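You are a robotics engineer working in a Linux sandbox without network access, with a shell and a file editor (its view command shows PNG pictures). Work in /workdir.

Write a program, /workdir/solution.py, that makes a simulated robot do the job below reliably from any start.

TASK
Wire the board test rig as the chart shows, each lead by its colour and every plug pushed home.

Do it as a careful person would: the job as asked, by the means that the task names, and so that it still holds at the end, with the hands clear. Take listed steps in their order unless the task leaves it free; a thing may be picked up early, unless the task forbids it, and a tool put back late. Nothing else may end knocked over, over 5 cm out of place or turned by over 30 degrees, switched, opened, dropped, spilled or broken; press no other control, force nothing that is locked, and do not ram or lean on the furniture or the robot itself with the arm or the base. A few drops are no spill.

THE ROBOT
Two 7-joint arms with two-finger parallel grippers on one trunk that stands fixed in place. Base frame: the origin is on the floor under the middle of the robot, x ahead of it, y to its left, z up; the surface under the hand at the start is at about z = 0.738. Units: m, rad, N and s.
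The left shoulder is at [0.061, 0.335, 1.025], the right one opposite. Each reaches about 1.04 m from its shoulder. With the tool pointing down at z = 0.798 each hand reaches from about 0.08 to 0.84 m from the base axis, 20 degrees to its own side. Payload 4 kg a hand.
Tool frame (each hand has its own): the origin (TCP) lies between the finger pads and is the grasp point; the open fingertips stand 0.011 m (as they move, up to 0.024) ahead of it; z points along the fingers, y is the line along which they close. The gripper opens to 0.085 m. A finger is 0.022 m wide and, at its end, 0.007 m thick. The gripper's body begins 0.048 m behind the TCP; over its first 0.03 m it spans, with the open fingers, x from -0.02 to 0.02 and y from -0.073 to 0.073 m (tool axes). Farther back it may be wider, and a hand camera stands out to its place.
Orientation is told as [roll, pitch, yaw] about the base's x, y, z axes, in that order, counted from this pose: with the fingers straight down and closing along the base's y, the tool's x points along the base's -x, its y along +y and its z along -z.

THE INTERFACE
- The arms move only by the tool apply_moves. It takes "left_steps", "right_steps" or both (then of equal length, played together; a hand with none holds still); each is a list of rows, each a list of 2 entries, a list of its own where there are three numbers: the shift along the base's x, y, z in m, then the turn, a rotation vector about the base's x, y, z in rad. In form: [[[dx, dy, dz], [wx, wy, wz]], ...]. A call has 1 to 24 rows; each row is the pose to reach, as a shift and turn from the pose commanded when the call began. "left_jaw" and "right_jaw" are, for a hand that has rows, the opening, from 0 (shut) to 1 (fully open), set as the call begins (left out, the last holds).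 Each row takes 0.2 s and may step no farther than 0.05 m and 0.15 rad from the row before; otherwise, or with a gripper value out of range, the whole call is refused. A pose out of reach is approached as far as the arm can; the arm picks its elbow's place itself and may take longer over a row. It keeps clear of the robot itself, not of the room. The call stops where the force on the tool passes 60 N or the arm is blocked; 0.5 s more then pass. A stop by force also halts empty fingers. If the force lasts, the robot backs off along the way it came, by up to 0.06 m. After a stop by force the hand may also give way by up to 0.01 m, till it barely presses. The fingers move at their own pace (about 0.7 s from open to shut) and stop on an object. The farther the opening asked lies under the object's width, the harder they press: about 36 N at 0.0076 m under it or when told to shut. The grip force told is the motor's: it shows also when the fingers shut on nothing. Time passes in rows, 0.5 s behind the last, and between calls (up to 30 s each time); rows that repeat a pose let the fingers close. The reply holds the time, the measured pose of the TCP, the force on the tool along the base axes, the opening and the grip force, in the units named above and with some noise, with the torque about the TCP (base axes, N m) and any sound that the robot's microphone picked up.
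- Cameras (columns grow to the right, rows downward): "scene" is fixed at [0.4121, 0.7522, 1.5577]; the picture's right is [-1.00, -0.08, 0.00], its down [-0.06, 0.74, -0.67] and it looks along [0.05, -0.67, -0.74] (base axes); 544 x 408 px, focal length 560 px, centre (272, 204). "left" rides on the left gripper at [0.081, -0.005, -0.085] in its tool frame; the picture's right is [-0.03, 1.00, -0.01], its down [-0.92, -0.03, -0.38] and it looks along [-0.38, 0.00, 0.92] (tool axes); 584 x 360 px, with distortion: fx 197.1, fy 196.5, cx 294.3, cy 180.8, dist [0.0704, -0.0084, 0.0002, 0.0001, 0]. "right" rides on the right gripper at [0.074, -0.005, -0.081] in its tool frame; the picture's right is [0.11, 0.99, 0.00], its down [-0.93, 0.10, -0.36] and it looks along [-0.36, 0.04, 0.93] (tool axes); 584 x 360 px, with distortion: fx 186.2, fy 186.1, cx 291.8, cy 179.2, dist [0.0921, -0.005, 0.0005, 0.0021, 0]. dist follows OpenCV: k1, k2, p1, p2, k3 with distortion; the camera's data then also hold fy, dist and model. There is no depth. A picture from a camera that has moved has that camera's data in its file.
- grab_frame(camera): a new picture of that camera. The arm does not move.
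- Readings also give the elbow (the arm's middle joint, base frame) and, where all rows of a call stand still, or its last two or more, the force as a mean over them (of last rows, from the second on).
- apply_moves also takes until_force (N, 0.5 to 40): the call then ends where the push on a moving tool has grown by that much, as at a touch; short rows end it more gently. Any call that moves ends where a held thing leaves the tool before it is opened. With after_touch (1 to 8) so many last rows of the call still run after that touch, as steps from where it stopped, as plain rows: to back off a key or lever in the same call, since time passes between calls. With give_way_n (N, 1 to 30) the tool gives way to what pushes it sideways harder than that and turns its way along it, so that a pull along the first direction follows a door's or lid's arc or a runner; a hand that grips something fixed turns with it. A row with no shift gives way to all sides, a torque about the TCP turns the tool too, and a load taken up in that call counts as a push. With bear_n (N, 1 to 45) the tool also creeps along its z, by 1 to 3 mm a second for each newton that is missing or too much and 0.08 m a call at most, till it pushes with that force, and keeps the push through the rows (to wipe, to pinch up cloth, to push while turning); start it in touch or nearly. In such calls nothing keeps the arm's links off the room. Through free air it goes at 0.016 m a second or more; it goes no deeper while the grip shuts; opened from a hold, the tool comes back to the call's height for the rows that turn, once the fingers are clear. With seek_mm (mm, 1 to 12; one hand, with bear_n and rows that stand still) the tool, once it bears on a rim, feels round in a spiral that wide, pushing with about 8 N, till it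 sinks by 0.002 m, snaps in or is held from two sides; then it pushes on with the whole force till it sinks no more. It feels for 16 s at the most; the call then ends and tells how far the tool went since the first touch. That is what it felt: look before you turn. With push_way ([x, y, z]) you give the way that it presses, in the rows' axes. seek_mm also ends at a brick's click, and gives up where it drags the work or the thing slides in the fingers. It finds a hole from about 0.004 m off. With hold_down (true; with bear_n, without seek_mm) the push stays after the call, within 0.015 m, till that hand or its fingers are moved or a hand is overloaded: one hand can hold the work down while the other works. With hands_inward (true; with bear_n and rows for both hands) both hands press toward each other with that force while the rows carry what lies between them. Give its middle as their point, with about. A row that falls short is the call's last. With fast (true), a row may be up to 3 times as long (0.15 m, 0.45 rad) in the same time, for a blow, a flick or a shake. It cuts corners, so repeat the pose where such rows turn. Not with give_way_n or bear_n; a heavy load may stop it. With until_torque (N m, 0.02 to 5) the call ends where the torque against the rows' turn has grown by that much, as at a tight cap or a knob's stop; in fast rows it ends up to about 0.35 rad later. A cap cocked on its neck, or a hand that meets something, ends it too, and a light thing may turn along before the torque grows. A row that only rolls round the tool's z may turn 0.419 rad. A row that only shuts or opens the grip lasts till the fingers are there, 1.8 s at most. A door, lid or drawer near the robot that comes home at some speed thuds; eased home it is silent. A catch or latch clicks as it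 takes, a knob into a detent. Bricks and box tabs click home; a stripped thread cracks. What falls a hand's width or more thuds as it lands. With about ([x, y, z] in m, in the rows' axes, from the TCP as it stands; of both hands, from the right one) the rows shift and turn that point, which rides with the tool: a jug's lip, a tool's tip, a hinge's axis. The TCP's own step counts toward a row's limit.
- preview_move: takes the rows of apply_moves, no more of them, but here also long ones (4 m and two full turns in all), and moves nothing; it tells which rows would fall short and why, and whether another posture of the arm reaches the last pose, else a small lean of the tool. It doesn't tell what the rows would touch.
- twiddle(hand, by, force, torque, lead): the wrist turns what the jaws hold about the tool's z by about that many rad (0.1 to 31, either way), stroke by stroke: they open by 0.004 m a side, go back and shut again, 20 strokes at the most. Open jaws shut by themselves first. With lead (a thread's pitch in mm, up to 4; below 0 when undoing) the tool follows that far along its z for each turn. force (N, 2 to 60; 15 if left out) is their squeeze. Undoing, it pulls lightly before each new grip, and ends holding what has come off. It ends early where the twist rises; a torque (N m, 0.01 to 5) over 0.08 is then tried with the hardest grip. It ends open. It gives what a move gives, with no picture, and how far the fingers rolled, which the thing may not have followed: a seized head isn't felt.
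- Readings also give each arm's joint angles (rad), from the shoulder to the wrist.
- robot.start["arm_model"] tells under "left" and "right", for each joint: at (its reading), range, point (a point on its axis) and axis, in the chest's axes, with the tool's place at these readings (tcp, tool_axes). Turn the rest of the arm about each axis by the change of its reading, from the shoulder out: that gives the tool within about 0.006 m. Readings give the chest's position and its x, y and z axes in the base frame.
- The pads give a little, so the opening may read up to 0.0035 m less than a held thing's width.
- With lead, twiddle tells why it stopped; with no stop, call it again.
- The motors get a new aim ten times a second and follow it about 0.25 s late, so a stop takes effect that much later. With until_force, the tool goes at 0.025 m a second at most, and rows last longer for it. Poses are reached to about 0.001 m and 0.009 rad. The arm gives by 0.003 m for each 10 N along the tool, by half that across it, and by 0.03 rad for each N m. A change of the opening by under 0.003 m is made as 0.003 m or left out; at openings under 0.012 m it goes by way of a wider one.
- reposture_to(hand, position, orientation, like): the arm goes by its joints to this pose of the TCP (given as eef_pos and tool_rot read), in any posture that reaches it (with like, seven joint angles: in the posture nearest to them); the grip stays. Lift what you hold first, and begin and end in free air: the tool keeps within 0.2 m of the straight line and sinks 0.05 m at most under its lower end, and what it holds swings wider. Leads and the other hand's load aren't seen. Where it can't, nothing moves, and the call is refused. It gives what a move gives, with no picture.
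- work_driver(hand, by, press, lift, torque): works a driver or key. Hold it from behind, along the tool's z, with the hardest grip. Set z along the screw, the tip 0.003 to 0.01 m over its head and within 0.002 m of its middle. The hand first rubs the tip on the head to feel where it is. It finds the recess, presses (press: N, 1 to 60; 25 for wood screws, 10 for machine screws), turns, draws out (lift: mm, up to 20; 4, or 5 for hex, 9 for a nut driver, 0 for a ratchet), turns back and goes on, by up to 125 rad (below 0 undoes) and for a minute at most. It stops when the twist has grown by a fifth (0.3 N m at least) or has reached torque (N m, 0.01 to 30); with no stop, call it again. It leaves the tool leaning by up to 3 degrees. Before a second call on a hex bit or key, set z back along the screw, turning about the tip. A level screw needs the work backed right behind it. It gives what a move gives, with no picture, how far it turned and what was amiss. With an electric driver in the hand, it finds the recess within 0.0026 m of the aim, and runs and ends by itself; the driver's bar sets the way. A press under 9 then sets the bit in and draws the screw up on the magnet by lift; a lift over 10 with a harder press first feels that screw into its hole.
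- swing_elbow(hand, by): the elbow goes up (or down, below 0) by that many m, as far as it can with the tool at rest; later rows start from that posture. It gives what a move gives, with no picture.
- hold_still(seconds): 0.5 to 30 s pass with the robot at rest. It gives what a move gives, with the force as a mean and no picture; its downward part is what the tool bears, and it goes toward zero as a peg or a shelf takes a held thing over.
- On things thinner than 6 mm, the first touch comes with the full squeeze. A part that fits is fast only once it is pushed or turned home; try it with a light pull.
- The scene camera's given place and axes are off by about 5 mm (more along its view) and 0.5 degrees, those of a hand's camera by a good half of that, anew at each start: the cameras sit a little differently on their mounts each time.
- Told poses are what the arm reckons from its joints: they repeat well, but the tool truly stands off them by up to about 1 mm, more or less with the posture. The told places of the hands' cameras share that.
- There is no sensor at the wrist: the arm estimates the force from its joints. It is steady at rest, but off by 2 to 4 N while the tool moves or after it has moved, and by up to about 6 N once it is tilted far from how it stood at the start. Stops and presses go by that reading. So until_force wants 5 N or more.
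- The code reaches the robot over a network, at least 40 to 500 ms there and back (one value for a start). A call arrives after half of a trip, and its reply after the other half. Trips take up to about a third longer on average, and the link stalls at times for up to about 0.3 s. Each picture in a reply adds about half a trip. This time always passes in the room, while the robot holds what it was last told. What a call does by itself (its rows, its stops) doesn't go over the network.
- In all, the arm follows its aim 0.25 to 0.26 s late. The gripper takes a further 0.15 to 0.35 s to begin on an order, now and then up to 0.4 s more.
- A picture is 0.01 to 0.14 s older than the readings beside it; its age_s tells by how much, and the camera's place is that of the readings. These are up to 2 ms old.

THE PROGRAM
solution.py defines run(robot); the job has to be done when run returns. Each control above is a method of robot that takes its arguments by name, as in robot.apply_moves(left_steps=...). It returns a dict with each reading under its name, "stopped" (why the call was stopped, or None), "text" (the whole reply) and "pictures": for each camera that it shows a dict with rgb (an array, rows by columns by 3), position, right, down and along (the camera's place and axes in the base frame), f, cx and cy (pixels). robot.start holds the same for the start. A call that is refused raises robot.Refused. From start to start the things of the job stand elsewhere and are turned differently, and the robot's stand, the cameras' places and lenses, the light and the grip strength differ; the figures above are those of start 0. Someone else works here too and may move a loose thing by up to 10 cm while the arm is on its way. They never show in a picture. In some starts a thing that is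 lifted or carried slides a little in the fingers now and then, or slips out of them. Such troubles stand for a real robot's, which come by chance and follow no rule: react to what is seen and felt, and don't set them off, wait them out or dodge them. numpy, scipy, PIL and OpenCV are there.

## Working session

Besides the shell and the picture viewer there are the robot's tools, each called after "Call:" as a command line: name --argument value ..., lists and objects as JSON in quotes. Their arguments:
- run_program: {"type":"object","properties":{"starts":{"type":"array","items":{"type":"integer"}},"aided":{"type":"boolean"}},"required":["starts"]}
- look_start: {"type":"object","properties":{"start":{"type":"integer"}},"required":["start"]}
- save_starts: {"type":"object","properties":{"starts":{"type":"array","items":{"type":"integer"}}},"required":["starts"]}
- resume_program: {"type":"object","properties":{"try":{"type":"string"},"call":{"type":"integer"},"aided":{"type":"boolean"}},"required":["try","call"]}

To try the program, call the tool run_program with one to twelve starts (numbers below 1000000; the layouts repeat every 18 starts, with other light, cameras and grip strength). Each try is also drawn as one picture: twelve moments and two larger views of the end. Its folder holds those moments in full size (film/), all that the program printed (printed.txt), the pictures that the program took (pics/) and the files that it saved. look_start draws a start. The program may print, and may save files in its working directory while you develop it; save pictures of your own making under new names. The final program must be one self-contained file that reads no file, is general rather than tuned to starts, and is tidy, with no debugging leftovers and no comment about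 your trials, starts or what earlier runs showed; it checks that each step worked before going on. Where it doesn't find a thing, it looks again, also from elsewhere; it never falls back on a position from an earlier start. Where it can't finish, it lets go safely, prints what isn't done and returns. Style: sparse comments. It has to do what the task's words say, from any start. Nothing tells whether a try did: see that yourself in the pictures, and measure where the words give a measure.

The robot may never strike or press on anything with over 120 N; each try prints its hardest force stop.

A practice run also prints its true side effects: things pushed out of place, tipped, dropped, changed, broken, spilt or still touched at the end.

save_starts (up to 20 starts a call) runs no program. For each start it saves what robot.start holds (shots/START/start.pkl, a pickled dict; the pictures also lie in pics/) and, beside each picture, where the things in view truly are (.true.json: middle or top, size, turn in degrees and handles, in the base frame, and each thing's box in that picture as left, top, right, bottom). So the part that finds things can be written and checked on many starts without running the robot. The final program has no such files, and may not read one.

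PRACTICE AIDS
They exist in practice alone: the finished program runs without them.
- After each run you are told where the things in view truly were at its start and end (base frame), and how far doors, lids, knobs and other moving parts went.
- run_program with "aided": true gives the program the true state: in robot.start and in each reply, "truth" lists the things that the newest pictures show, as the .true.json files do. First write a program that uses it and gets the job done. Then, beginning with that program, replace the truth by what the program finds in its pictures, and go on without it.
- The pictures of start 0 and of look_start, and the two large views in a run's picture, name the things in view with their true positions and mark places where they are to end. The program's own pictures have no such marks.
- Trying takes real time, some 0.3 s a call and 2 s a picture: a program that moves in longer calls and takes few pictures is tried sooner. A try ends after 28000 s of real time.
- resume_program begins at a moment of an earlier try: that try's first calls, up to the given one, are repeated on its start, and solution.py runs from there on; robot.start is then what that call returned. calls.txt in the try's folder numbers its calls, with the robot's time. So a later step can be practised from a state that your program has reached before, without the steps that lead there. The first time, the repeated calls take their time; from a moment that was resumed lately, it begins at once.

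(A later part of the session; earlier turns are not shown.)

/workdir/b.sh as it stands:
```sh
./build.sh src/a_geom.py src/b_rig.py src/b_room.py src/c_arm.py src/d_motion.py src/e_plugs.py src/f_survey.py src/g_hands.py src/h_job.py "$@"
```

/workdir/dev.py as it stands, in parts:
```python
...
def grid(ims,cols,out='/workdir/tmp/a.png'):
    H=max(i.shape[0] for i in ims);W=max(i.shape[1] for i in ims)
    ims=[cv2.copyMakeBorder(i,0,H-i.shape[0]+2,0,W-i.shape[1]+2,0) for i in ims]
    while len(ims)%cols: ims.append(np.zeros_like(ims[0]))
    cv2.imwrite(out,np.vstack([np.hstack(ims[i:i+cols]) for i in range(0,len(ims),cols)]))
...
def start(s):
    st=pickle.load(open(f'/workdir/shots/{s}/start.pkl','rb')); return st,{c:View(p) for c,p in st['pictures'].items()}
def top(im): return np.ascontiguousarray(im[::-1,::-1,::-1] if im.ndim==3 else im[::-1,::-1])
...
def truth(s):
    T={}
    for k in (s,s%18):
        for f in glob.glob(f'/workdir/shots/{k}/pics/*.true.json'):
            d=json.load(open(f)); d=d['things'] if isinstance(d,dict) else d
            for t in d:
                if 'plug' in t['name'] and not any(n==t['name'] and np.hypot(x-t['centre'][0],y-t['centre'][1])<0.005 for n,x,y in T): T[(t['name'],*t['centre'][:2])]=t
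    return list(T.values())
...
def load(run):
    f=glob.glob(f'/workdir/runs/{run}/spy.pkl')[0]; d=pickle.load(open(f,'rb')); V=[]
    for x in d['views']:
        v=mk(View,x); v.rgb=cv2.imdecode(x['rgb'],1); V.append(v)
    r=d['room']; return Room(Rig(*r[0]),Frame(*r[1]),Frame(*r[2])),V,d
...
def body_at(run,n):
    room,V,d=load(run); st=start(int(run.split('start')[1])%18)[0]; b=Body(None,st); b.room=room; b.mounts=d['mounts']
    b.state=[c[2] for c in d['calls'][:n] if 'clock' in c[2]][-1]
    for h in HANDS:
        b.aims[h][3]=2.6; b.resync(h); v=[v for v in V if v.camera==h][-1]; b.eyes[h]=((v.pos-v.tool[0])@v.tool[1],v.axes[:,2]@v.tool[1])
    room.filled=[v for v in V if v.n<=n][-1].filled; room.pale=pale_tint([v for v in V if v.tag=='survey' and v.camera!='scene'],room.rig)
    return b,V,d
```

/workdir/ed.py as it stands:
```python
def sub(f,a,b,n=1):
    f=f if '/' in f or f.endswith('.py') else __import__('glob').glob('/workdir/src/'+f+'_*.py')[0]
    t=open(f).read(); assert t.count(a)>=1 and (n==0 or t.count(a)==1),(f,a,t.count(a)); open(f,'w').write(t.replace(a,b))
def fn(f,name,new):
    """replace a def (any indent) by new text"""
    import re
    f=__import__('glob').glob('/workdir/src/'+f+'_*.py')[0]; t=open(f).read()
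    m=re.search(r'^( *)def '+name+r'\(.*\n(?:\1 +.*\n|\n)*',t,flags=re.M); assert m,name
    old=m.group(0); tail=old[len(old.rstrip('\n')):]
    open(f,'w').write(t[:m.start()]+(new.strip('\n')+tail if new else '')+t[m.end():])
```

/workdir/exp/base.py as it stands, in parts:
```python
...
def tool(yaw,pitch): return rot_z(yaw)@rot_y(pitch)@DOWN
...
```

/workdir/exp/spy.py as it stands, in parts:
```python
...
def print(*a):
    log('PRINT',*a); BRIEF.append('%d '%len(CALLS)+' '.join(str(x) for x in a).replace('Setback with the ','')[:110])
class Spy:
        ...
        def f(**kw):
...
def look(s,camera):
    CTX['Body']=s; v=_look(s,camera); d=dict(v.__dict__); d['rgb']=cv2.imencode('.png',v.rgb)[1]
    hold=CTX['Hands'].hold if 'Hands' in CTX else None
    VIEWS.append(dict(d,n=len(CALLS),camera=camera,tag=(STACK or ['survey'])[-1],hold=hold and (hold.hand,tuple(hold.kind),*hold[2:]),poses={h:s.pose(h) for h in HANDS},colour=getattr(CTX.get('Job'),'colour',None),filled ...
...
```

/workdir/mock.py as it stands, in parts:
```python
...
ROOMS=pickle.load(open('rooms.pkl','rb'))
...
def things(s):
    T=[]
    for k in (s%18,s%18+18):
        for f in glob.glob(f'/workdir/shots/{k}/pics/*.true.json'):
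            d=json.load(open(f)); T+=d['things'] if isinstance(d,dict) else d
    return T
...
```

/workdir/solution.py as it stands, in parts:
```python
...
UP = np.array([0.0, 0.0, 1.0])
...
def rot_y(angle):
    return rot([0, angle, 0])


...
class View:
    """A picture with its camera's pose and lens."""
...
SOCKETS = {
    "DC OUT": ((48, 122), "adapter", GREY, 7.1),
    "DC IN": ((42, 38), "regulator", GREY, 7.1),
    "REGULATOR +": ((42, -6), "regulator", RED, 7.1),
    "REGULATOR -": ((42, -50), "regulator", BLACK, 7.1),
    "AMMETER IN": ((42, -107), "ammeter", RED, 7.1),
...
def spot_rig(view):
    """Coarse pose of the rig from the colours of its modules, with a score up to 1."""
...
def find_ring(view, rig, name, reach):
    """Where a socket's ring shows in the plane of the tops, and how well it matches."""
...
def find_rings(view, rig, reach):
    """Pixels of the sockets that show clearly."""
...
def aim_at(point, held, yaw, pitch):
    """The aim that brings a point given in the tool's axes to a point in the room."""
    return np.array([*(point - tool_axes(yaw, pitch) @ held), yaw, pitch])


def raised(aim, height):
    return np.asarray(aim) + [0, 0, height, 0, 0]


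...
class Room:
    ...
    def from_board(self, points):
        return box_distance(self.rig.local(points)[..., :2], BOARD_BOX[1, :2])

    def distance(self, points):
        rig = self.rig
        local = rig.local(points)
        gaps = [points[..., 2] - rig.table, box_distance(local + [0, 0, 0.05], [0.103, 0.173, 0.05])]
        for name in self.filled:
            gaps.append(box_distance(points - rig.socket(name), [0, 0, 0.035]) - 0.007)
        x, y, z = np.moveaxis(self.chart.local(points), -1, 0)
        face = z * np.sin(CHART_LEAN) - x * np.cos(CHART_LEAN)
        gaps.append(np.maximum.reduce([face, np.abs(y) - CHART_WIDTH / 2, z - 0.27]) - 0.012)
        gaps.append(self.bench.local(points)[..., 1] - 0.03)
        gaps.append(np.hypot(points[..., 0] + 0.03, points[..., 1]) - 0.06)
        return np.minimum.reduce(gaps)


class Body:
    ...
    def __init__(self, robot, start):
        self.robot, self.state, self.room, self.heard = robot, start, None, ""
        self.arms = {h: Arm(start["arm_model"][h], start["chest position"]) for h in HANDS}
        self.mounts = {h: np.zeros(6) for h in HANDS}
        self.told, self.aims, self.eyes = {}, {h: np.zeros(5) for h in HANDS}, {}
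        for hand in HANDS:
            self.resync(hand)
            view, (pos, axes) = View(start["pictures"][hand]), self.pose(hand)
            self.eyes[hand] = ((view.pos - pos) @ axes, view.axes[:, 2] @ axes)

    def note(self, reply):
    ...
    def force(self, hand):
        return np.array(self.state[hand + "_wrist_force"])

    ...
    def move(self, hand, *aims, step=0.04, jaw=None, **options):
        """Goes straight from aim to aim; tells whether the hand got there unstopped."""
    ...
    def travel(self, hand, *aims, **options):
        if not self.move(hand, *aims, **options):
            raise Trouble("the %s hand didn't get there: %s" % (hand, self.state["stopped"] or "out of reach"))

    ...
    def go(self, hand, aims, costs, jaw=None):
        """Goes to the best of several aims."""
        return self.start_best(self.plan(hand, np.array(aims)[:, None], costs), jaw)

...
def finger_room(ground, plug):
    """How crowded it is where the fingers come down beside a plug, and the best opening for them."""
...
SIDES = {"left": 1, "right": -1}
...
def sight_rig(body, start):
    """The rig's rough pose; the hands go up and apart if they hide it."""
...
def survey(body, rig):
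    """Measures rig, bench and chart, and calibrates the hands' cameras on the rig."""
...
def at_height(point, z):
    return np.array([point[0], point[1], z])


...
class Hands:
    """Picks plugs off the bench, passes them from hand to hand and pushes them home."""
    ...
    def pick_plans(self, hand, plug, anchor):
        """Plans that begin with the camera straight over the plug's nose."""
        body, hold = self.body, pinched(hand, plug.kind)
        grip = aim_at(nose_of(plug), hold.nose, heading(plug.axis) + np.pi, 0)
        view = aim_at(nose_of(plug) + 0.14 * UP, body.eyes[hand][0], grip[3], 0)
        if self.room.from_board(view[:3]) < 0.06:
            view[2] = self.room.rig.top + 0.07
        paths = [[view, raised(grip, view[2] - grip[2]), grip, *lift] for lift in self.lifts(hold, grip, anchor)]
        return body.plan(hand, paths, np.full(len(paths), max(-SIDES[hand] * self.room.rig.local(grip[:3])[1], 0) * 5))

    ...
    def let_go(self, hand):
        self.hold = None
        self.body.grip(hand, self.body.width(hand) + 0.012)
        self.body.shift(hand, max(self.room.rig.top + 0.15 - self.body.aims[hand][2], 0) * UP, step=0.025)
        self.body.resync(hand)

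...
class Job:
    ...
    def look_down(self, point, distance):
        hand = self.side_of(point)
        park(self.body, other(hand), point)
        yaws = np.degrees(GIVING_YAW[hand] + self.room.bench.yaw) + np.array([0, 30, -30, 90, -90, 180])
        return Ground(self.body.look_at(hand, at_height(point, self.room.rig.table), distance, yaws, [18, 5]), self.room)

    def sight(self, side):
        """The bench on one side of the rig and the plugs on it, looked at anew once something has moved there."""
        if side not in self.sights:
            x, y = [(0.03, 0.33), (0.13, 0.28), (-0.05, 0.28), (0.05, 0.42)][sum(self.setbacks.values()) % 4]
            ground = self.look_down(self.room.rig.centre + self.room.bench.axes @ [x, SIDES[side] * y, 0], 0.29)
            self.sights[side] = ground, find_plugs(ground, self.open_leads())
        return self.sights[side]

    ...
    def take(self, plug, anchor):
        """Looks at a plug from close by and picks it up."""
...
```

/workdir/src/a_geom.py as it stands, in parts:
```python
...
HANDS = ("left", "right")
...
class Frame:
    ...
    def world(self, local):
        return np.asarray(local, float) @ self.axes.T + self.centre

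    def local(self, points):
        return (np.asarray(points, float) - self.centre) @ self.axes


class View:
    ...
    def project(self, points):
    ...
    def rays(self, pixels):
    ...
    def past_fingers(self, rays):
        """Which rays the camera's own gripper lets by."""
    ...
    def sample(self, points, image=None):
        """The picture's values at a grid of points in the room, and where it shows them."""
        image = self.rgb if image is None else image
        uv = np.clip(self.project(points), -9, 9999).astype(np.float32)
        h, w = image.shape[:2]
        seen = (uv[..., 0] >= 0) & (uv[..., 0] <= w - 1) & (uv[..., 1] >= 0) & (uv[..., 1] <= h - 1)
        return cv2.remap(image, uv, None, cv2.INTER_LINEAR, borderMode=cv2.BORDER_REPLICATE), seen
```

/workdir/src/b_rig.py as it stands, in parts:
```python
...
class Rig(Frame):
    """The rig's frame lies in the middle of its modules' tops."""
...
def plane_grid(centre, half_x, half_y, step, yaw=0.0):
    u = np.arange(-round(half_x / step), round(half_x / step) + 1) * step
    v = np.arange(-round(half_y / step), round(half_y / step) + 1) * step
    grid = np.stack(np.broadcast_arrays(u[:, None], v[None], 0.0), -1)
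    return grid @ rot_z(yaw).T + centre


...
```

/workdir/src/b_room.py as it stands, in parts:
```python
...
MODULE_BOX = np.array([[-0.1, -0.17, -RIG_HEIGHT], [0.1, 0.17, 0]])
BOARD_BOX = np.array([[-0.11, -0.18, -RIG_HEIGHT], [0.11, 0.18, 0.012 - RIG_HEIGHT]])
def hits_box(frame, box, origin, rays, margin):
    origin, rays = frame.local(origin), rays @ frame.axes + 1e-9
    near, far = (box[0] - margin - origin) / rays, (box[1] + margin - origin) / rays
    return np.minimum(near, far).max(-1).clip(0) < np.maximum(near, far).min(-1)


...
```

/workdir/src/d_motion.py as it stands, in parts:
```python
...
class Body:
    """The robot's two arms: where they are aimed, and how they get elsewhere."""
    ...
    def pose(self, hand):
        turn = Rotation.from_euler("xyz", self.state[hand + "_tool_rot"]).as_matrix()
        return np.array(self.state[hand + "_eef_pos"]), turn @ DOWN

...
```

View /workdir/tmp/a.png

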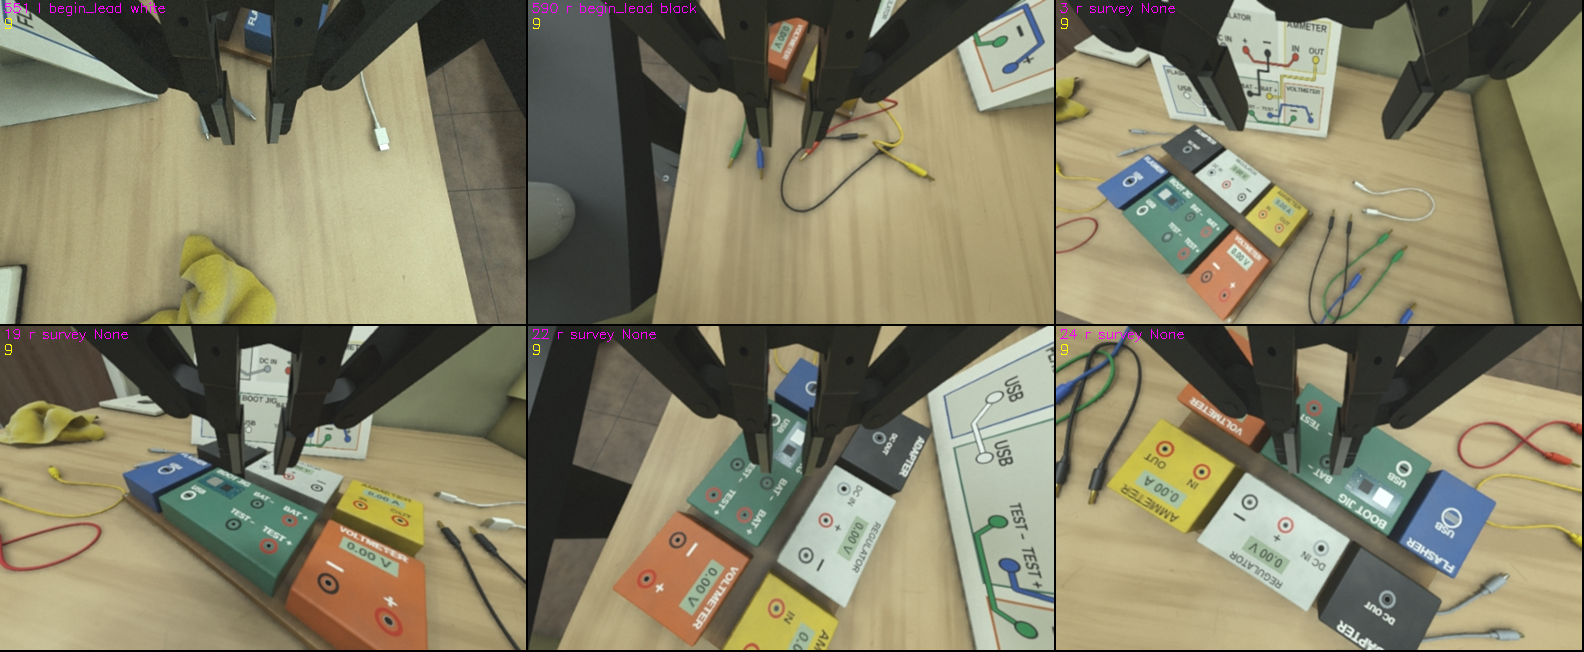

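```bash
cd /workdir; python3 - <<'E'
from dev import *
C=[]
for s in (0,1,3,9,11):
    room,V,d=load('023_start%d'%s); rig=room.rig
    for v in V:
        if v.n>(480 if s in(0,9) else 310 if s==11 else 900): continue
        for sx in (-1,1):
            for sy in (-1,1):
                p=rig.world([.11*sx,.18*sy,-0.047]); l=rig.local(v.pos)-rig.local(p); uv=v.project(p); h,w=v.rgb.shape[:2]; dist=np.linalg.norm(l)
                out=max(l[0]*sx,l[1]*sy)
                if 30<uv[0]<w-30 and 30<uv[1]<h-30 and v.past_fingers(p-v.pos) and (p-v.pos)@v.axes[:,2]>0 and not v.tag.startswith('hov'): C.append((out/np.hypot(out,l[2])*v.f[0]/((p-v.pos)@v.axes[:,2]),s,v,uv,sx,sy))
C.sort(key=lambda c:-c[0]); ims=[]; seen=set()
for q,s,v,uv,sx,sy in C:
    if (s,sx,sy,v.camera) in seen: continue
    seen.add((s,sx,sy,v.camera))
    im=cv2.resize(cv2.getRectSubPix(v.rgb,(90,70),tuple(map(float,uv)))[...,::-1],None,fx=4,fy=4,interpolation=cv2.INTER_CUBIC)
    im=(im if v.camera=='scene' else im[::-1,::-1]).copy(); cv2.putText(im,'%d %d %s'%(s,v.n,v.camera),(2,12),0,.4,(0,255,255)); ims.append(im)
    if len(ims)==12: break
grid(ims,4)
E
```

```text
(no output)
```

View /workdir/tmp/a.png

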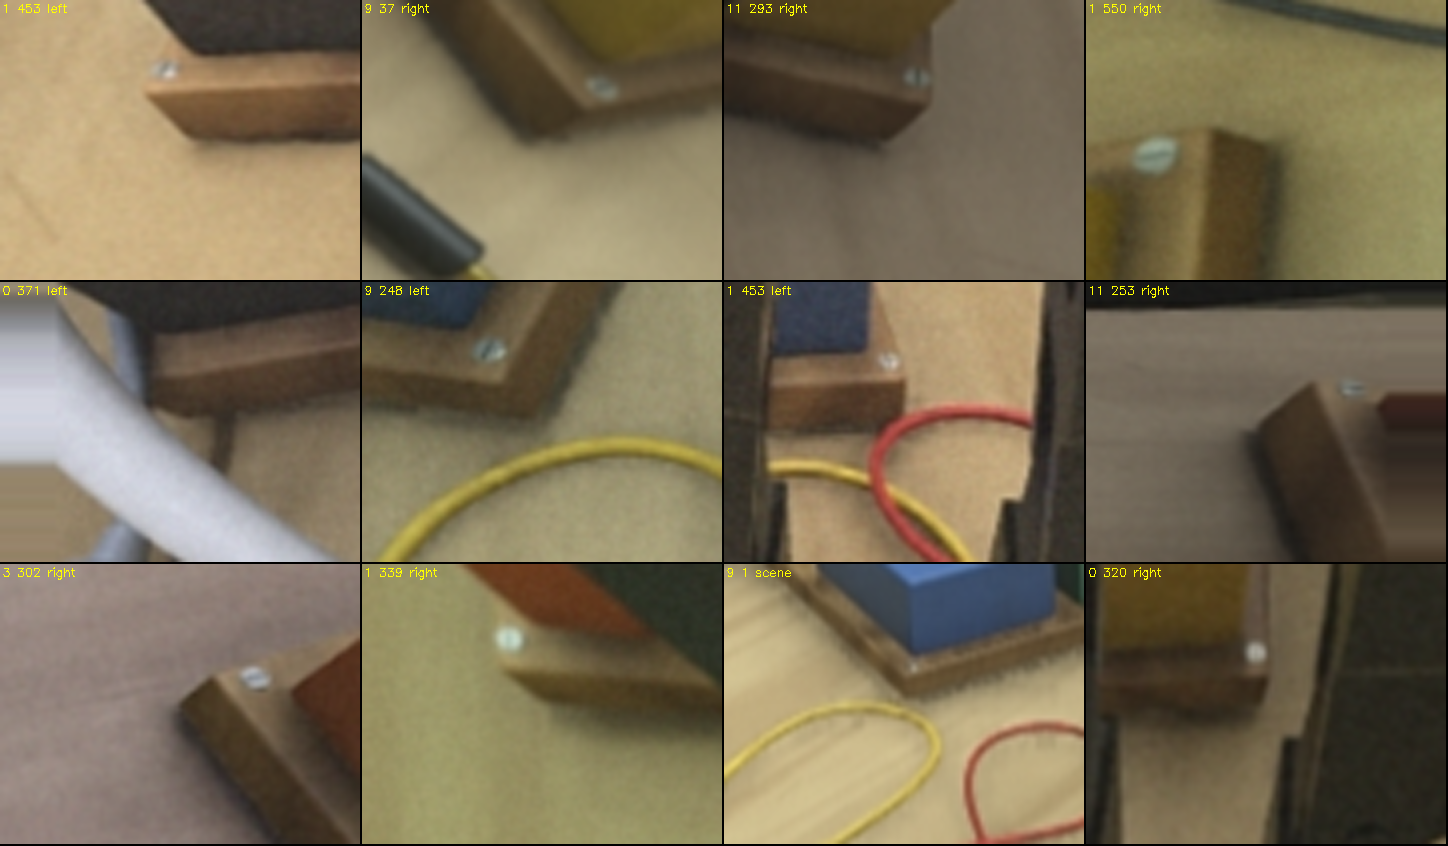

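```bash
cd /workdir; cat > t8.py <<'E'
from mock import *
ims=[]
for k in map(int,sys.argv[2:]):
    rig=ROOMS[k][0]; res=float(sys.argv[1]); G=plane_grid(rig.world([0.02,0,-0.048]),0.19,0.33,res,rig.yaw); best=np.zeros(G.shape[:2]); out=np.zeros(G.shape,np.uint8)
    V=[]
    for s in (k,k+18):
        T=truth(s)[:2]; z=min(t['centre'][2] for t in T)-0.005 if T else rig.table
        st,vs=start(s); b=Body(None,st)
        for c,v in vs.items():
            if c in HANDS: v.tool,v.width=b.pose(c),0.085
            V.append((v,Rig(*rig.centre[:2],z+0.05,rig.yaw)))
    for v,r in V:
        G[...,2]=r.table+0.002; rgb,seen=v.sample(G); rays=G-v.pos; seen&=v.past_fingers(rays)&~hits_box(r,MODULE_BOX,v.pos,rays,-0.002)&~hits_box(r,BOARD_BOX,v.pos,rays,-0.003)
        q=seen*v.f[0]/np.maximum(rays@v.axes[:,2],.01)*(-rays[...,2]/np.linalg.norm(rays,axis=-1)); m=q>best; out[m]=rgb[m]; best[m]=q[m]
    im=top(out); cv2.putText(im,str(k),(im.shape[1]//2-10,im.shape[0]//2+10),0,.7,(0,255,255),2); ims.append(im)
grid(ims,4 if res>0.0012 else 2)
E
python3 t8.py 0.0016 $(seq 0 17)
```

```text
(no output)
```

View /workdir/tmp/a.png

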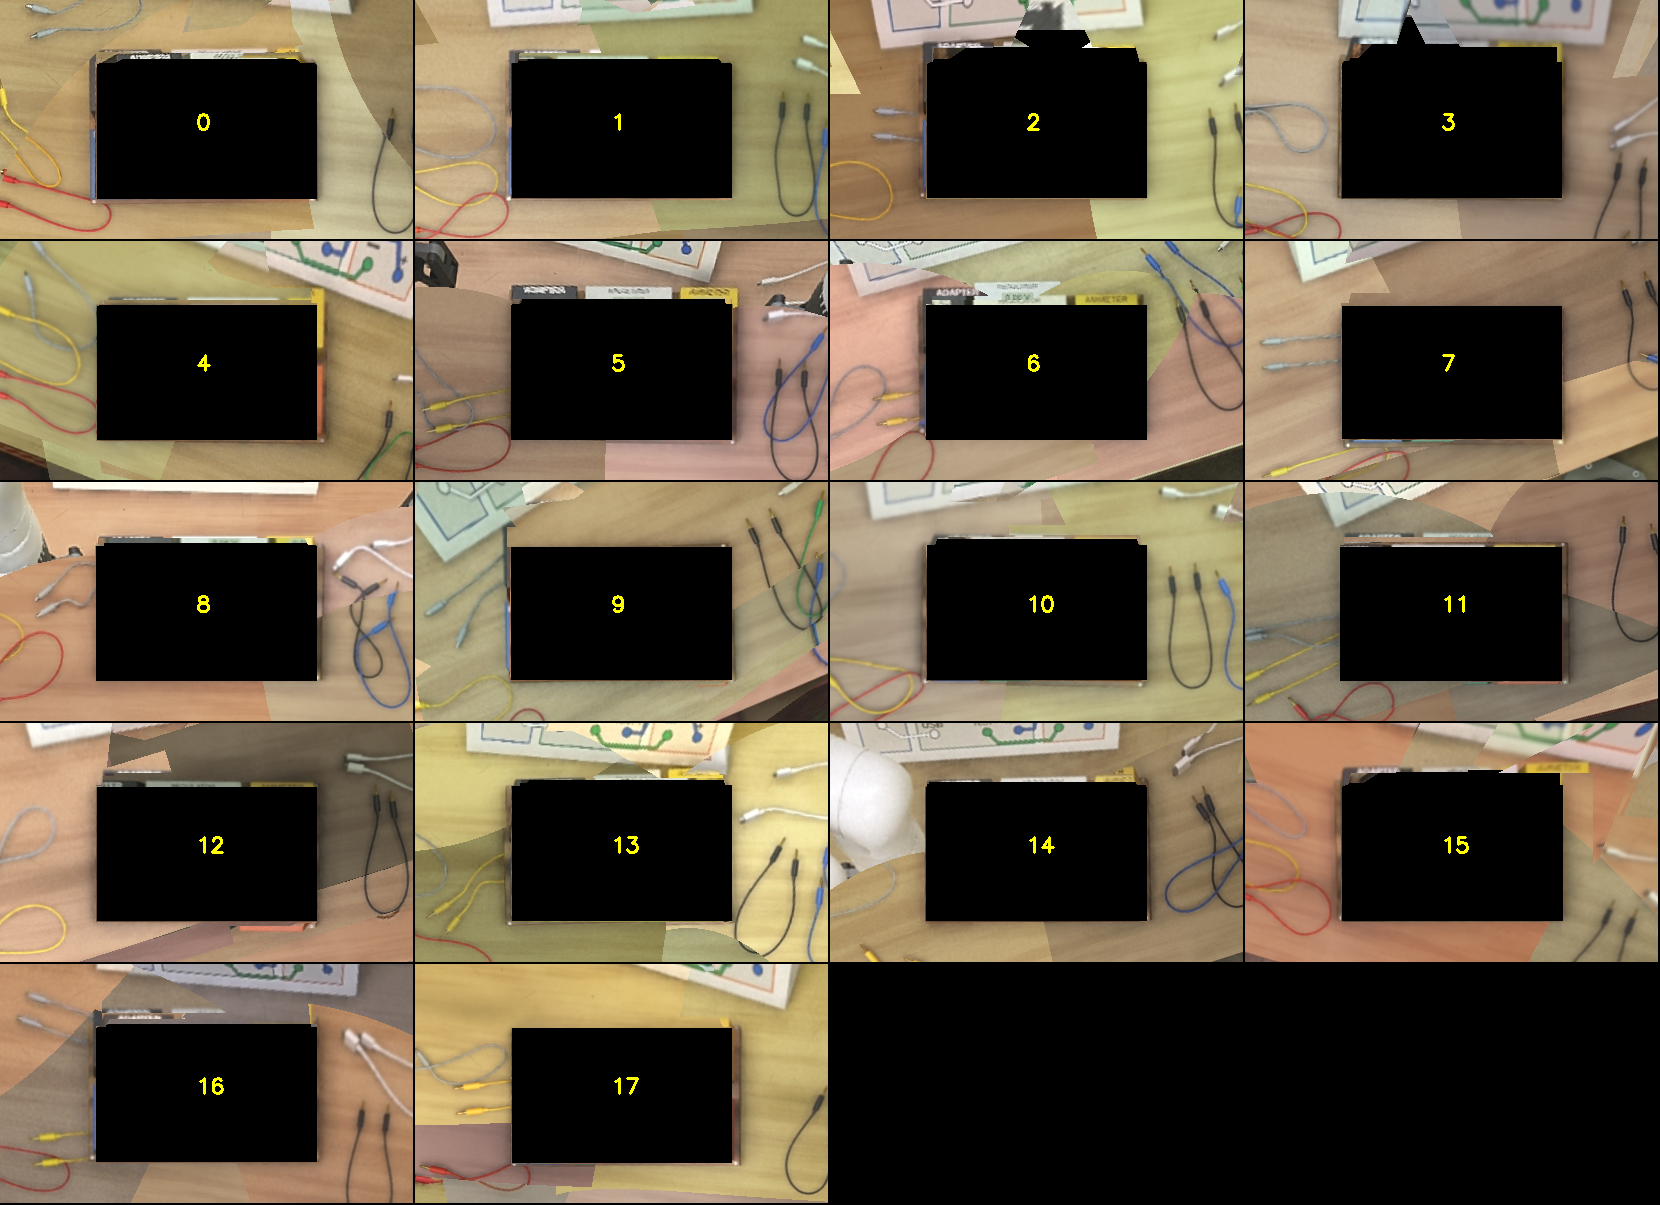

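```bash
cd /workdir
python3 - <<'E'
from ed import *
fn('d','look_at','''
    def look_at(self, hand, point, distance, yaws, pitches, slant=0.38):
        """A picture of a point, seen at a slant to the tool's z; earlier yaws and pitches (degrees) are liked better."""
        target = self.eyes[hand] + distance * rot_y(-slant) @ UP
        aims = [aim_at(point, target, *np.radians([yaw, pitch])) for yaw in yaws for pitch in pitches]
        self.go(hand, aims, [0.25 * (i + j) for i in range(len(yaws)) for j in range(len(pitches))], jaw=0.02)
        return self.look(hand)
''')
sub('d','''            view, (pos, axes) = View(start["pictures"][hand]), self.pose(hand)
            self.eyes[hand] = ((view.pos - pos) @ axes, view.axes[:, 2] @ axes)
''','''            pos, axes = self.pose(hand)
            self.eyes[hand] = (start["pictures"][hand]["position"] - pos) @ axes
''')
sub('g','body.eyes[hand][0]','body.eyes[hand]')
sub('dev.py','b.eyes[h]=((v.pos-v.tool[0])@v.tool[1],v.axes[:,2]@v.tool[1])','b.eyes[h]=(v.pos-v.tool[0])@v.tool[1]')
sub('h','yaws, [18, 5]), self.room)','yaws, [5, -10], 0.12), self.room)')
sub('h','[x, SIDES[side] * y, 0], 0.29)','[x, SIDES[side] * y, 0], 0.32)')
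sub('d','gaps.append(self.bench.local(points)[..., 1] - 0.03)','gaps.append(self.bench.local(points)[..., 1] - np.interp(z, [0.3, 0.5], [0.008, 0.03]))')
E
cat > exp/e5.py <<'E'
def run(robot):
    body = Body(robot, robot.start)
    job = Job(body, survey(body, sight_rig(body, robot.start))); room=body.room
    Hands.lifts=lambda s,hold,grip,anchor:[[raised(grip,0.02),raised(grip,0.03),raised(grip,0.2)]]
    for colour in ('grey','yellow'):
        rig=room.rig
        job.sights.clear(); g,plugs=job.sight('left'); plugs=[p for p in plugs if p.colour==colour and room.from_board(p.centre)<0.14]
        if not plugs: continue
        p=max(plugs,key=lambda p:p.score-2*finger_room(g,p)[0]); job.colour=colour
        job.take(p,None); l=rig.local(p.centre-p.axis*room.from_board(p.centre)); edge=rig.world([np.clip(l[0],-.11,.11),0.225,0]); a0=body.aims['left'].copy(); F=[]
        for z in np.arange(0.06,0.40,0.02):
            t=min(z/0.12,1); ok=body.move('left',aim_at(at_height(a0[:3]+(edge-a0[:3])*t,rig.table+z),job.hands.hold.nose,a0[3],-min(max(z-0.12,0)*2.5,0.6)),step=0.005)
            F.append('%.0f,%.0f,%.0f%s'%(*body.force('left'),body.state.get('heard') or '')); 
            if round(z*50)%2==0: body.look('scene')
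            if not ok: F.append(str(body.state['stopped'])); break
        v=None
        try:
            body.travel('left',aim_at(rig.world([-0.05,0.4,0.2]),job.hands.hold.nose,a0[3],-0.3),aim_at(rig.world([-0.05,0.5,0]),job.hands.hold.nose,a0[3],0))
        except Trouble: pass
        job.hands.let_go('left')
        v=body.look_at('right',rig.centre,0.22,[175,150,200],[25,35]); sc,r2=spot_rig(v)
        print(colour,rig.local(p.centre),' '.join(F)); print('moved',rig.local(r2.centre)[:2],np.degrees(r2.yaw-rig.yaw).round(1),round(sc,2),len(find_rings(v,rig,0.003)))
        if len(find_rings(v,rig,0.003))<5: room.rig=Rig(*r2.centre[:2],rig.top,r2.yaw)
E
bash b.sh exp/e5.py exp/spy.py; sed -i 's/\[:110\])/[:250])/' solution.py
python3 - <<'E'
from dev import *
room,V,d=load('023_start10')
for v in V:
    if v.camera!='scene' and v.n>7: print(v.n,v.camera[0],np.array([find_ring(v,room.rig,n,0.016)[1] for n in SOCKETS]).round(2))
E
```

```text
8 l [-1.    0.31  0.25  0.27  0.22  0.29  0.29  0.1   0.23  0.63  0.25  0.13 -1.    0.27]
10 l [ 0.26 -1.    0.17  0.17 -1.    0.18  0.33  0.18 -1.    0.76 -1.    0.2   0.18  0.27]
12 l [ 0.23  0.14  0.25 -1.    0.25  0.19 -1.    0.25  0.2   0.83  0.16 -1.    0.18  0.18]
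14 l [-1.   -1.    0.2   0.2  -1.   -1.    0.36  0.29  0.2   0.51 -1.    0.21  0.05 -1.  ]
16 l [-1. -1. -1. -1. -1. -1. -1. -1. -1. -1. -1. -1. -1. -1.]
19 r [ 0.28  0.4   0.26  0.3   0.24  0.25  0.26  0.13  0.23  0.79  0.27  0.14 -1.   -1.  ]
22 r [ 0.31  0.17  0.2  -1.   -1.   -1.    0.33  0.17  0.26  0.87  0.21  0.27 -1.   -1.  ]
24 r [ 0.26  0.18 -1.    0.25  0.24  0.21  0.35 -1.    0.18  0.89  0.28  0.32  0.18 -1.  ]
26 r [ 0.26 -1.    0.2   0.19  0.26  0.2   0.28 -1.    0.3   0.67  0.27  0.28  0.17  0.11]
```

Call:
run_program --starts '[9,16,8,2]'

```text
start 9: the program ran to its end; ended at 136 s after 61 calls; force stops 0; side effects: none; picture: runs/024_start9/film.png
truly, at the start (base frame, m): grey test lead middle [0.679, 0.065, 0.738]; grey barrel plug middle [0.632, 0.163, 0.74], turned 28.0 degrees; grey barrel plug middle [0.695, 0.17, 0.74], turned 177.0 degrees; red test lead middle [0.449, 0.2, 0.738]; red banana plug middle [0.48, 0.273, 0.74], turned 157.0 degrees; red banana plug middle [0.444, 0.312, 0.74], turned -31.0 degrees; yellow test lead middle [0.531, 0.217, 0.738]; yellow banana plug middle [0.552, 0.336, 0.74], turned -40.0 degrees; yellow banana plug middle [0.595, 0.288, 0.74], turned -45.0 degrees; black test lead middle [0.381, -0.313, 0.739]; black banana plug middle [0.49, -0.32, 0.74], turned -103.0 degrees; black banana plug middle [0.481, -0.359, 0.74], turned 114.0 degrees; blue test lead middle [0.283, -0.336, 0.739]; blue banana plug middle [0.384, -0.367, 0.74], turned 110.0 degrees; blue banana plug middle [0.334, -0.453, 0.74], turned 40.0 degrees; green test lead middle [0.376, -0.362, 0.739]
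truly, at the end (base frame, m): grey test lead middle [0.662, 0.205, 0.745]; grey barrel plug middle [0.591, 0.172, 0.742], turned 6.0 degrees; grey barrel plug middle [0.773, 0.336, 0.74], turned 139.0 degrees; red test lead middle [0.415, 0.223, 0.738]; red banana plug middle [0.474, 0.274, 0.74], turned 136.0 degrees; red banana plug middle [0.442, 0.339, 0.74], turned -42.0 degrees; yellow test lead middle [0.531, 0.217, 0.738]; yellow banana plug middle [0.552, 0.336, 0.74], turned -35.0 degrees; yellow banana plug middle [0.595, 0.288, 0.74], turned -42.0 degrees; black test lead middle [0.381, -0.313, 0.739]; black banana plug middle [0.49, -0.32, 0.74], turned -103.0 degrees; black banana plug middle [0.481, -0.359, 0.74], turned 114.0 degrees; blue test lead middle [0.283, -0.336, 0.739]; blue banana plug middle [0.384, -0.367, 0.74], turned 110.0 degrees; blue banana plug middle [0.334, -0.453, 0.74], turned 40.0 degrees; green test lead middle [0.376, -0.362, 0.739]
56 grey [ 0.0134  0.2951 -0.045 ] 1,2,0 -0,1,2 0,3,3 -1,2,0 0,1,0 1,-1,-9 0,-2,-9 1,-1,-6 stopped in row 4 (left hand): the arm was blocked; the commanded pose is now the measured one
56 moved [-0.0268  0.0221] 32.5 0.6 0 
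1 setbacks, 136 s sim, 188 s real

start 16: the program ran to its end; ended at 187 s after 108 calls; force stops 0; side effects: none; picture: runs/024_start16/film.png
truly, at the start (base frame, m): grey test lead middle [0.62, 0.265, 0.749]; grey barrel plug middle [0.596, 0.37, 0.751], turned 5.0 degrees; grey barrel plug middle [0.635, 0.37, 0.751], turned -178.0 degrees; red test lead middle [0.374, 0.283, 0.749]; red banana plug middle [0.337, 0.386, 0.751], turned 11.0 degrees; red banana plug middle [0.377, 0.394, 0.751], turned -169.0 degrees; yellow test lead middle [0.461, 0.17, 0.748]; yellow banana plug middle [0.393, 0.257, 0.751], turned 25.0 degrees; yellow banana plug middle [0.429, 0.276, 0.751], turned -147.0 degrees; black test lead middle [0.548, -0.229, 0.749]; black banana plug middle [0.645, -0.177, 0.751], turned -76.0 degrees; black banana plug middle [0.654, -0.216, 0.751], turned 105.0 degrees; blue test lead middle [0.673, -0.344, 0.75]; blue banana plug middle [0.77, -0.285, 0.751], turned 140.0 degrees; blue banana plug middle [0.74, -0.281, 0.751], turned 133.0 degrees; green test lead middle [0.495, -0.375, 0.749]
truly, at the end (base frame, m): grey test lead middle [0.581, 0.23, 0.787]; grey barrel plug middle [0.567, 0.108, 0.767], turned 12.0 degrees; grey barrel plug middle [0.651, 0.256, 0.753], turned 131.0 degrees; red test lead middle [0.376, 0.277, 0.749]; red banana plug middle [0.378, 0.389, 0.751], turned -171.0 degrees; yellow test lead middle [0.382, 0.403, 0.76]; yellow banana plug middle [0.415, 0.253, 0.752], turned 17.0 degrees; yellow banana plug middle [0.41, 0.505, 0.751], turned 105.0 degrees; black test lead middle [0.548, -0.229, 0.749]; black banana plug middle [0.645, -0.177, 0.751], turned -76.0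 degrees; black banana plug middle [0.654, -0.216, 0.751], turned 105.0 degrees; blue test lead middle [0.673, -0.344, 0.75]; blue banana plug middle [0.77, -0.285, 0.751], turned 140.0 degrees; blue banana plug middle [0.74, -0.281, 0.751], turned 133.0 degrees; green test lead middle [0.495, -0.375, 0.749]; green banana plug middle [0.571, -0.305, 0.751], turned 136.0 degrees
69 grey [ 0.1171  0.2785 -0.045 ] -0,0,-0 0,0,-4 1,-2,-4 1,-1,-5 1,-0,-7 0,-1,-7 2,-1,-9 1,-1,-7 0,-1,-7 -0,-0,-8 -0,0,-8 -0,0,-8 -1,1,-7 1,-1,-18 2,-2,-21 1,-2,-20 1,-2,-24
69 moved [-0.0017 -0.0003] 1.4 0.7 4
108 yellow [-0.0613  0.2477 -0.0452] 1,-1,-2 0,-0,-4 -0,-0,-5 -1,-1,-3 0,1,-4 1,0,-3 1,0,-4 0,0,-3 -0,-0,-4 1,1,-9 0,-1,-16 -1,-0,-14 0,0,-8 -2,0,-1 1,-0,-1 0,1,-1 0,1,-2
108 moved [0. 0.] 0.0 0.7 2 
3 setbacks, 186 s sim, 306 s real

start 8: the program ran to its end; ended at 127 s after 69 calls; force stops 0; side effects: none; picture: runs/024_start8/film.png
truly, at the start (base frame, m): grey test lead middle [0.662, 0.046, 0.735]; grey barrel plug middle [0.627, 0.138, 0.737], turned -69.0 degrees; grey barrel plug middle [0.655, 0.138, 0.736], turned -131.0 degrees; red test lead middle [0.546, 0.182, 0.735]; red banana plug middle [0.499, 0.255, 0.736], turned 4.0 degrees; red banana plug middle [0.504, 0.295, 0.736], turned -163.0 degrees; yellow test lead middle [0.601, 0.245, 0.734]; yellow banana plug middle [0.55, 0.357, 0.736], turned 5.0 degrees; yellow banana plug middle [0.655, 0.347, 0.736], turned -175.0 degrees; black test lead middle [0.511, -0.357, 0.735]; black banana plug middle [0.608, -0.34, 0.736], turned 148.0 degrees; black banana plug middle [0.59, -0.388, 0.736], turned -156.0 degrees; blue test lead middle [0.455, -0.385, 0.736]; blue banana plug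 middle [0.521, -0.393, 0.737], turned 52.0 degrees; blue banana plug middle [0.572, -0.416, 0.737], turned 154.0 degrees; green test lead middle [0.48, -0.508, 0.734]
truly, at the end (base frame, m): grey test lead middle [0.623, 0.247, 0.744]; grey barrel plug middle [0.628, 0.386, 0.737], turned 166.0 degrees; grey barrel plug middle [0.661, 0.113, 0.737], turned 1.0 degrees; red test lead middle [0.546, 0.182, 0.735]; red banana plug middle [0.498, 0.255, 0.737], turned 7.0 degrees; red banana plug middle [0.504, 0.295, 0.736], turned 28.0 degrees; yellow test lead middle [0.601, 0.245, 0.734]; yellow banana plug middle [0.55, 0.357, 0.736], turned 5.0 degrees; yellow banana plug middle [0.655, 0.347, 0.736], turned -175.0 degrees; black test lead middle [0.511, -0.357, 0.735]; blue test lead middle [0.455, -0.385, 0.736]; blue banana plug middle [0.521, -0.393, 0.737], turned 52.0 degrees; blue banana plug middle [0.572, -0.416, 0.737], turned 154.0 degrees; green test lead middle [0.48, -0.508, 0.734]; green banana plug middle [0.513, -0.559, 0.736], turned 49.0 degrees; white wide plug middle [0.633, -0.34, 0.739], turned 36.0 degrees
66 grey [-0.0013  0.2591 -0.045 ] -0,0,-1 -0,-2,-4 -0,-3,-9 -2,-4,-13 -1,-4,-14 -3,-3,-14 -2,-3,-12 -1,-2,-12 -1,-2,-14 -1,-1,-13 0,-2,-13 0,-0,-1 -1,-0,-0 -2,0,1 -1,0,0 -1,0,0 -0,-1,1
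66 moved [ 0.0052 -0.0036] 0.3 0.74 13 
1 setbacks, 126 s sim, 189 s real

start 2: the program ran to its end; ended at 46 s after 24 calls; force stops 0; side effects: none; picture: runs/024_start2/film.png
truly, at the start (base frame, m): grey test lead middle [0.595, 0.185, 0.744]; grey barrel plug middle [0.584, 0.291, 0.747], turned -90.0 degrees; grey barrel plug middle [0.624, 0.288, 0.747], turned -108.0 degrees; red test lead middle [0.357, 0.243, 0.745]; red banana plug middle [0.332, 0.346, 0.747], turned -142.0 degrees; red banana plug middle [0.368, 0.35, 0.747], turned 178.0 degrees; yellow test lead middle [0.49, 0.341, 0.745]; yellow banana plug middle [0.473, 0.476, 0.747], turned 1.0 degrees; yellow banana plug middle [0.531, 0.41, 0.747], turned -171.0 degrees; black test lead middle [0.5, -0.273, 0.746]; black banana plug middle [0.602, -0.236, 0.747], turned 100.0 degrees; black banana plug middle [0.61, -0.277, 0.747], turned 100.0 degrees; blue test lead middle [0.394, -0.346, 0.743]; blue banana plug middle [0.476, -0.278, 0.747], turned 85.0 degrees; blue banana plug middle [0.503, -0.341, 0.747], turned 115.0 degrees; green test lead middle [0.525, -0.498, 0.745]
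truly, at the end (base frame, m): grey test lead middle [0.595, 0.185, 0.744]; grey barrel plug middle [0.584, 0.291, 0.747], turned -90.0 degrees; grey barrel plug middle [0.624, 0.288, 0.747], turned -108.0 degrees; red test lead middle [0.357, 0.243, 0.745]; red banana plug middle [0.332, 0.346, 0.747], turned -142.0 degrees; red banana plug middle [0.368, 0.35, 0.747], turned 178.0 degrees; yellow test lead middle [0.49, 0.341, 0.745]; yellow banana plug middle [0.473, 0.476, 0.747], turned 1.0 degrees; yellow banana plug middle [0.531, 0.41, 0.747], turned -171.0 degrees; black test lead middle [0.5, -0.273, 0.746]; black banana plug middle [0.602, -0.236, 0.747], turned 100.0 degrees; black banana plug middle [0.61, -0.277, 0.747], turned 100.0 degrees; blue test lead middle [0.394, -0.346, 0.743]; blue banana plug middle [0.476, -0.278, 0.747], turned 85.0 degrees; blue banana plug middle [0.503, -0.341, 0.747], turned 115.0 degrees; green test lead middle [0.525, -0.498, 0.745]
^^^^^^^^^^^^^^^^^^^
  File "solution.py", line 1019, in survey
    rig, body.mounts = settle_rig(rig, views)
                       ~~~~~~~~~~^^^^^^^^^^^^
  File "solution.py", line 986, in settle_rig
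    raise Trouble("the rig's sockets don't show")
<run_path>.Trouble: the rig's sockets don't show
 
0 setbacks, 45 s sim, 50 s real
```

```bash
cd /workdir; cat > sc.py <<'E'
# sc.py run cols half "x,y,z (rig)" start[:n1-n2]... : scene crops
from dev import *
ims=[]
for a in sys.argv[5:]:
    s,*r=a.split(':'); room,V,d=load(sys.argv[1]+'_start'+s); n1,n2=map(int,r[0].split('-')) if r else (0,9999)
    for v in V:
        if v.camera=='scene' and n1<=v.n<=n2:
            p=room.rig.world(eval(sys.argv[4])); uv=v.project(p); n=int(2*float(sys.argv[3])*v.f[0]/np.linalg.norm(p-v.pos))
            im=cv2.resize(cv2.getRectSubPix(v.rgb,(n,n),tuple(map(float,uv)))[...,::-1],(1560//int(sys.argv[2]),)*2,interpolation=cv2.INTER_CUBIC)
            cv2.putText(im,'%s %d'%(s,v.n),(2,12),0,.4,(0,255,255)); ims.append(im)
grid(ims,int(sys.argv[2]))
E
python3 sc.py 024 7 0.16 "0,0.18,0" 16:30-70 9:30-99 8:30-60 16:85-100
```

```text
(no output)
```

View /workdir/tmp/a.png

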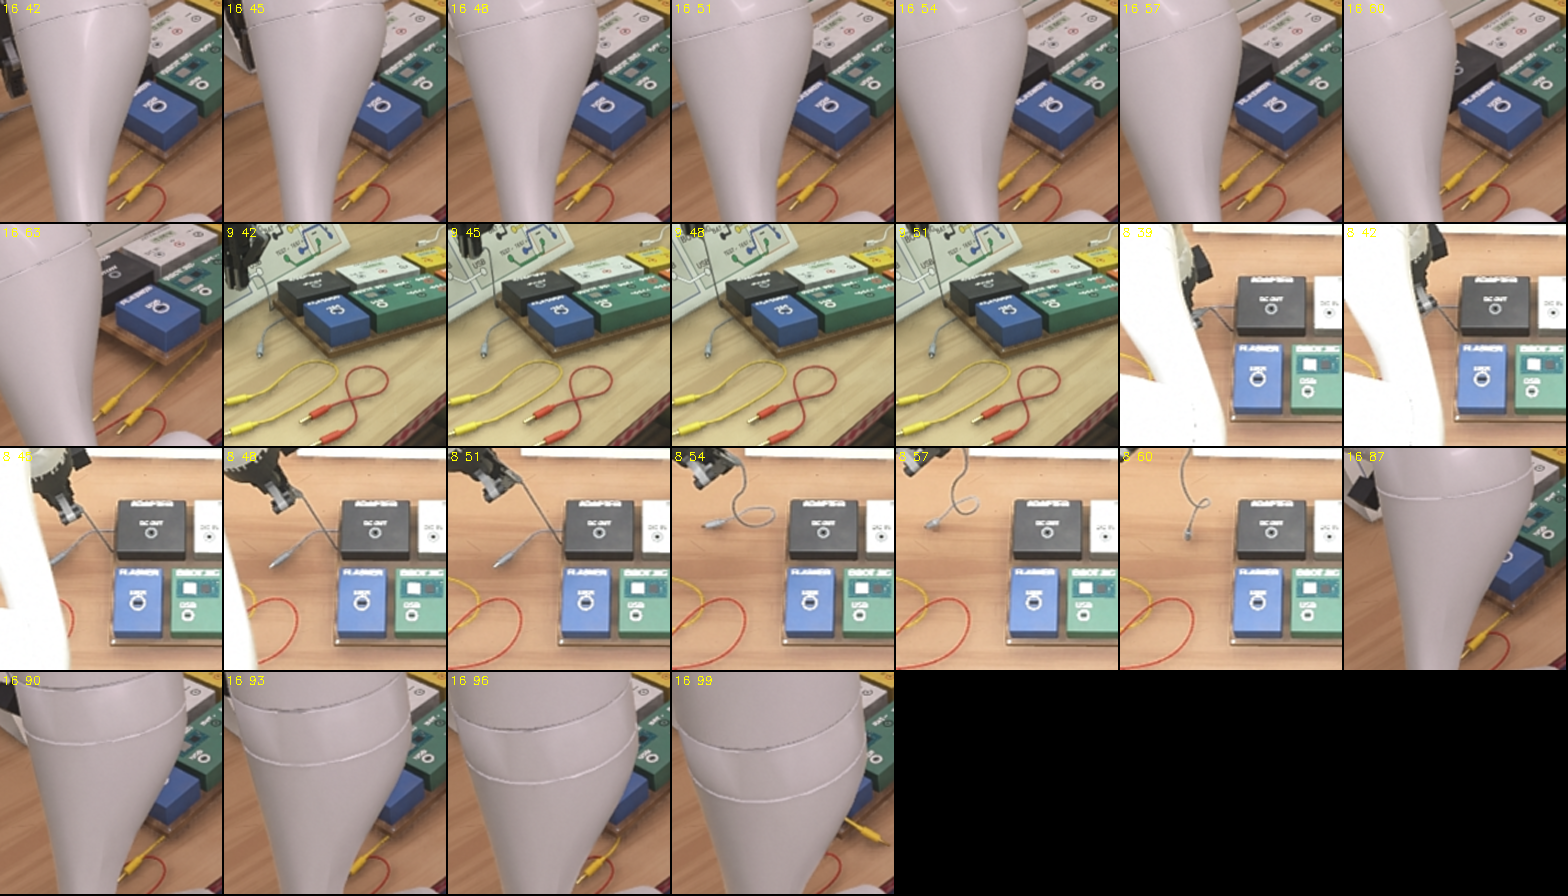

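```bash
cd /workdir
python3 - <<'E'
from mock import *
from collections import defaultdict
A=defaultdict(list)
for k in range(18):
    rig,bn=ROOMS[k]
    for t in {t['name']:t for t in things(k)}.values():
        if 'plug' not in t['name'] and 'lead' not in t['name']: A[t['name']].append((k,bn.local(t['centre']).round(2).tolist(),t.get('size')))
print(dict(A))
print(np.array([[*bn.local(r.centre)[:2],np.degrees(r.yaw-bn.yaw),*r.centre[:2],np.degrees(bn.yaw)] for r,bn in [ROOMS[k] for k in range(18)]]).round(2).T)
ims=[]
for s in (10,11,9,16):
    room,V,d=load('02[34]_start%d'%s); v=[v for v in V if v.camera=='left'][0]; G=plane_grid(room.bench.world([.4,.95,0]),.42,.35,0.002,room.bench.yaw); rgb,seen=v.sample(G); im=top(rgb*seen[...,None]); ims.append(im)
grid(ims,4)
E
```

```text
{}
[[  0.2    0.23   0.26   0.28   0.23   0.24   0.23   0.22   0.22   0.22   0.24   0.2    0.22   0.25   0.25   0.25   0.23   0.22]
 [  0.63   0.6    0.63   0.61   0.66   0.6    0.6    0.64   0.58   0.6    0.57   0.65   0.62   0.59   0.61   0.62   0.62   0.65]
 [  6.     0.    -9.     6.    21.     2.   -17.   -22.     2.   -23.    -8.   -14.   -10.     1.   -18.    17.     8.     6.  ]
 [  0.54   0.5    0.59   0.63   0.49   0.51   0.47   0.46   0.58   0.51   0.51   0.46   0.47   0.52   0.6    0.57   0.58   0.44]
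 [  0.     0.06   0.04   0.02   0.1    0.07   0.03   0.15  -0.11  -0.07   0.08   0.05   0.01   0.1    0.11  -0.01   0.06   0.11]
 [-13.    -7.     8.   -11.    -4.     7.     2.     7.   -11.   -14.     7.    -7.    -7.     0.     9.   -12.    13.    -3.  ]]
```

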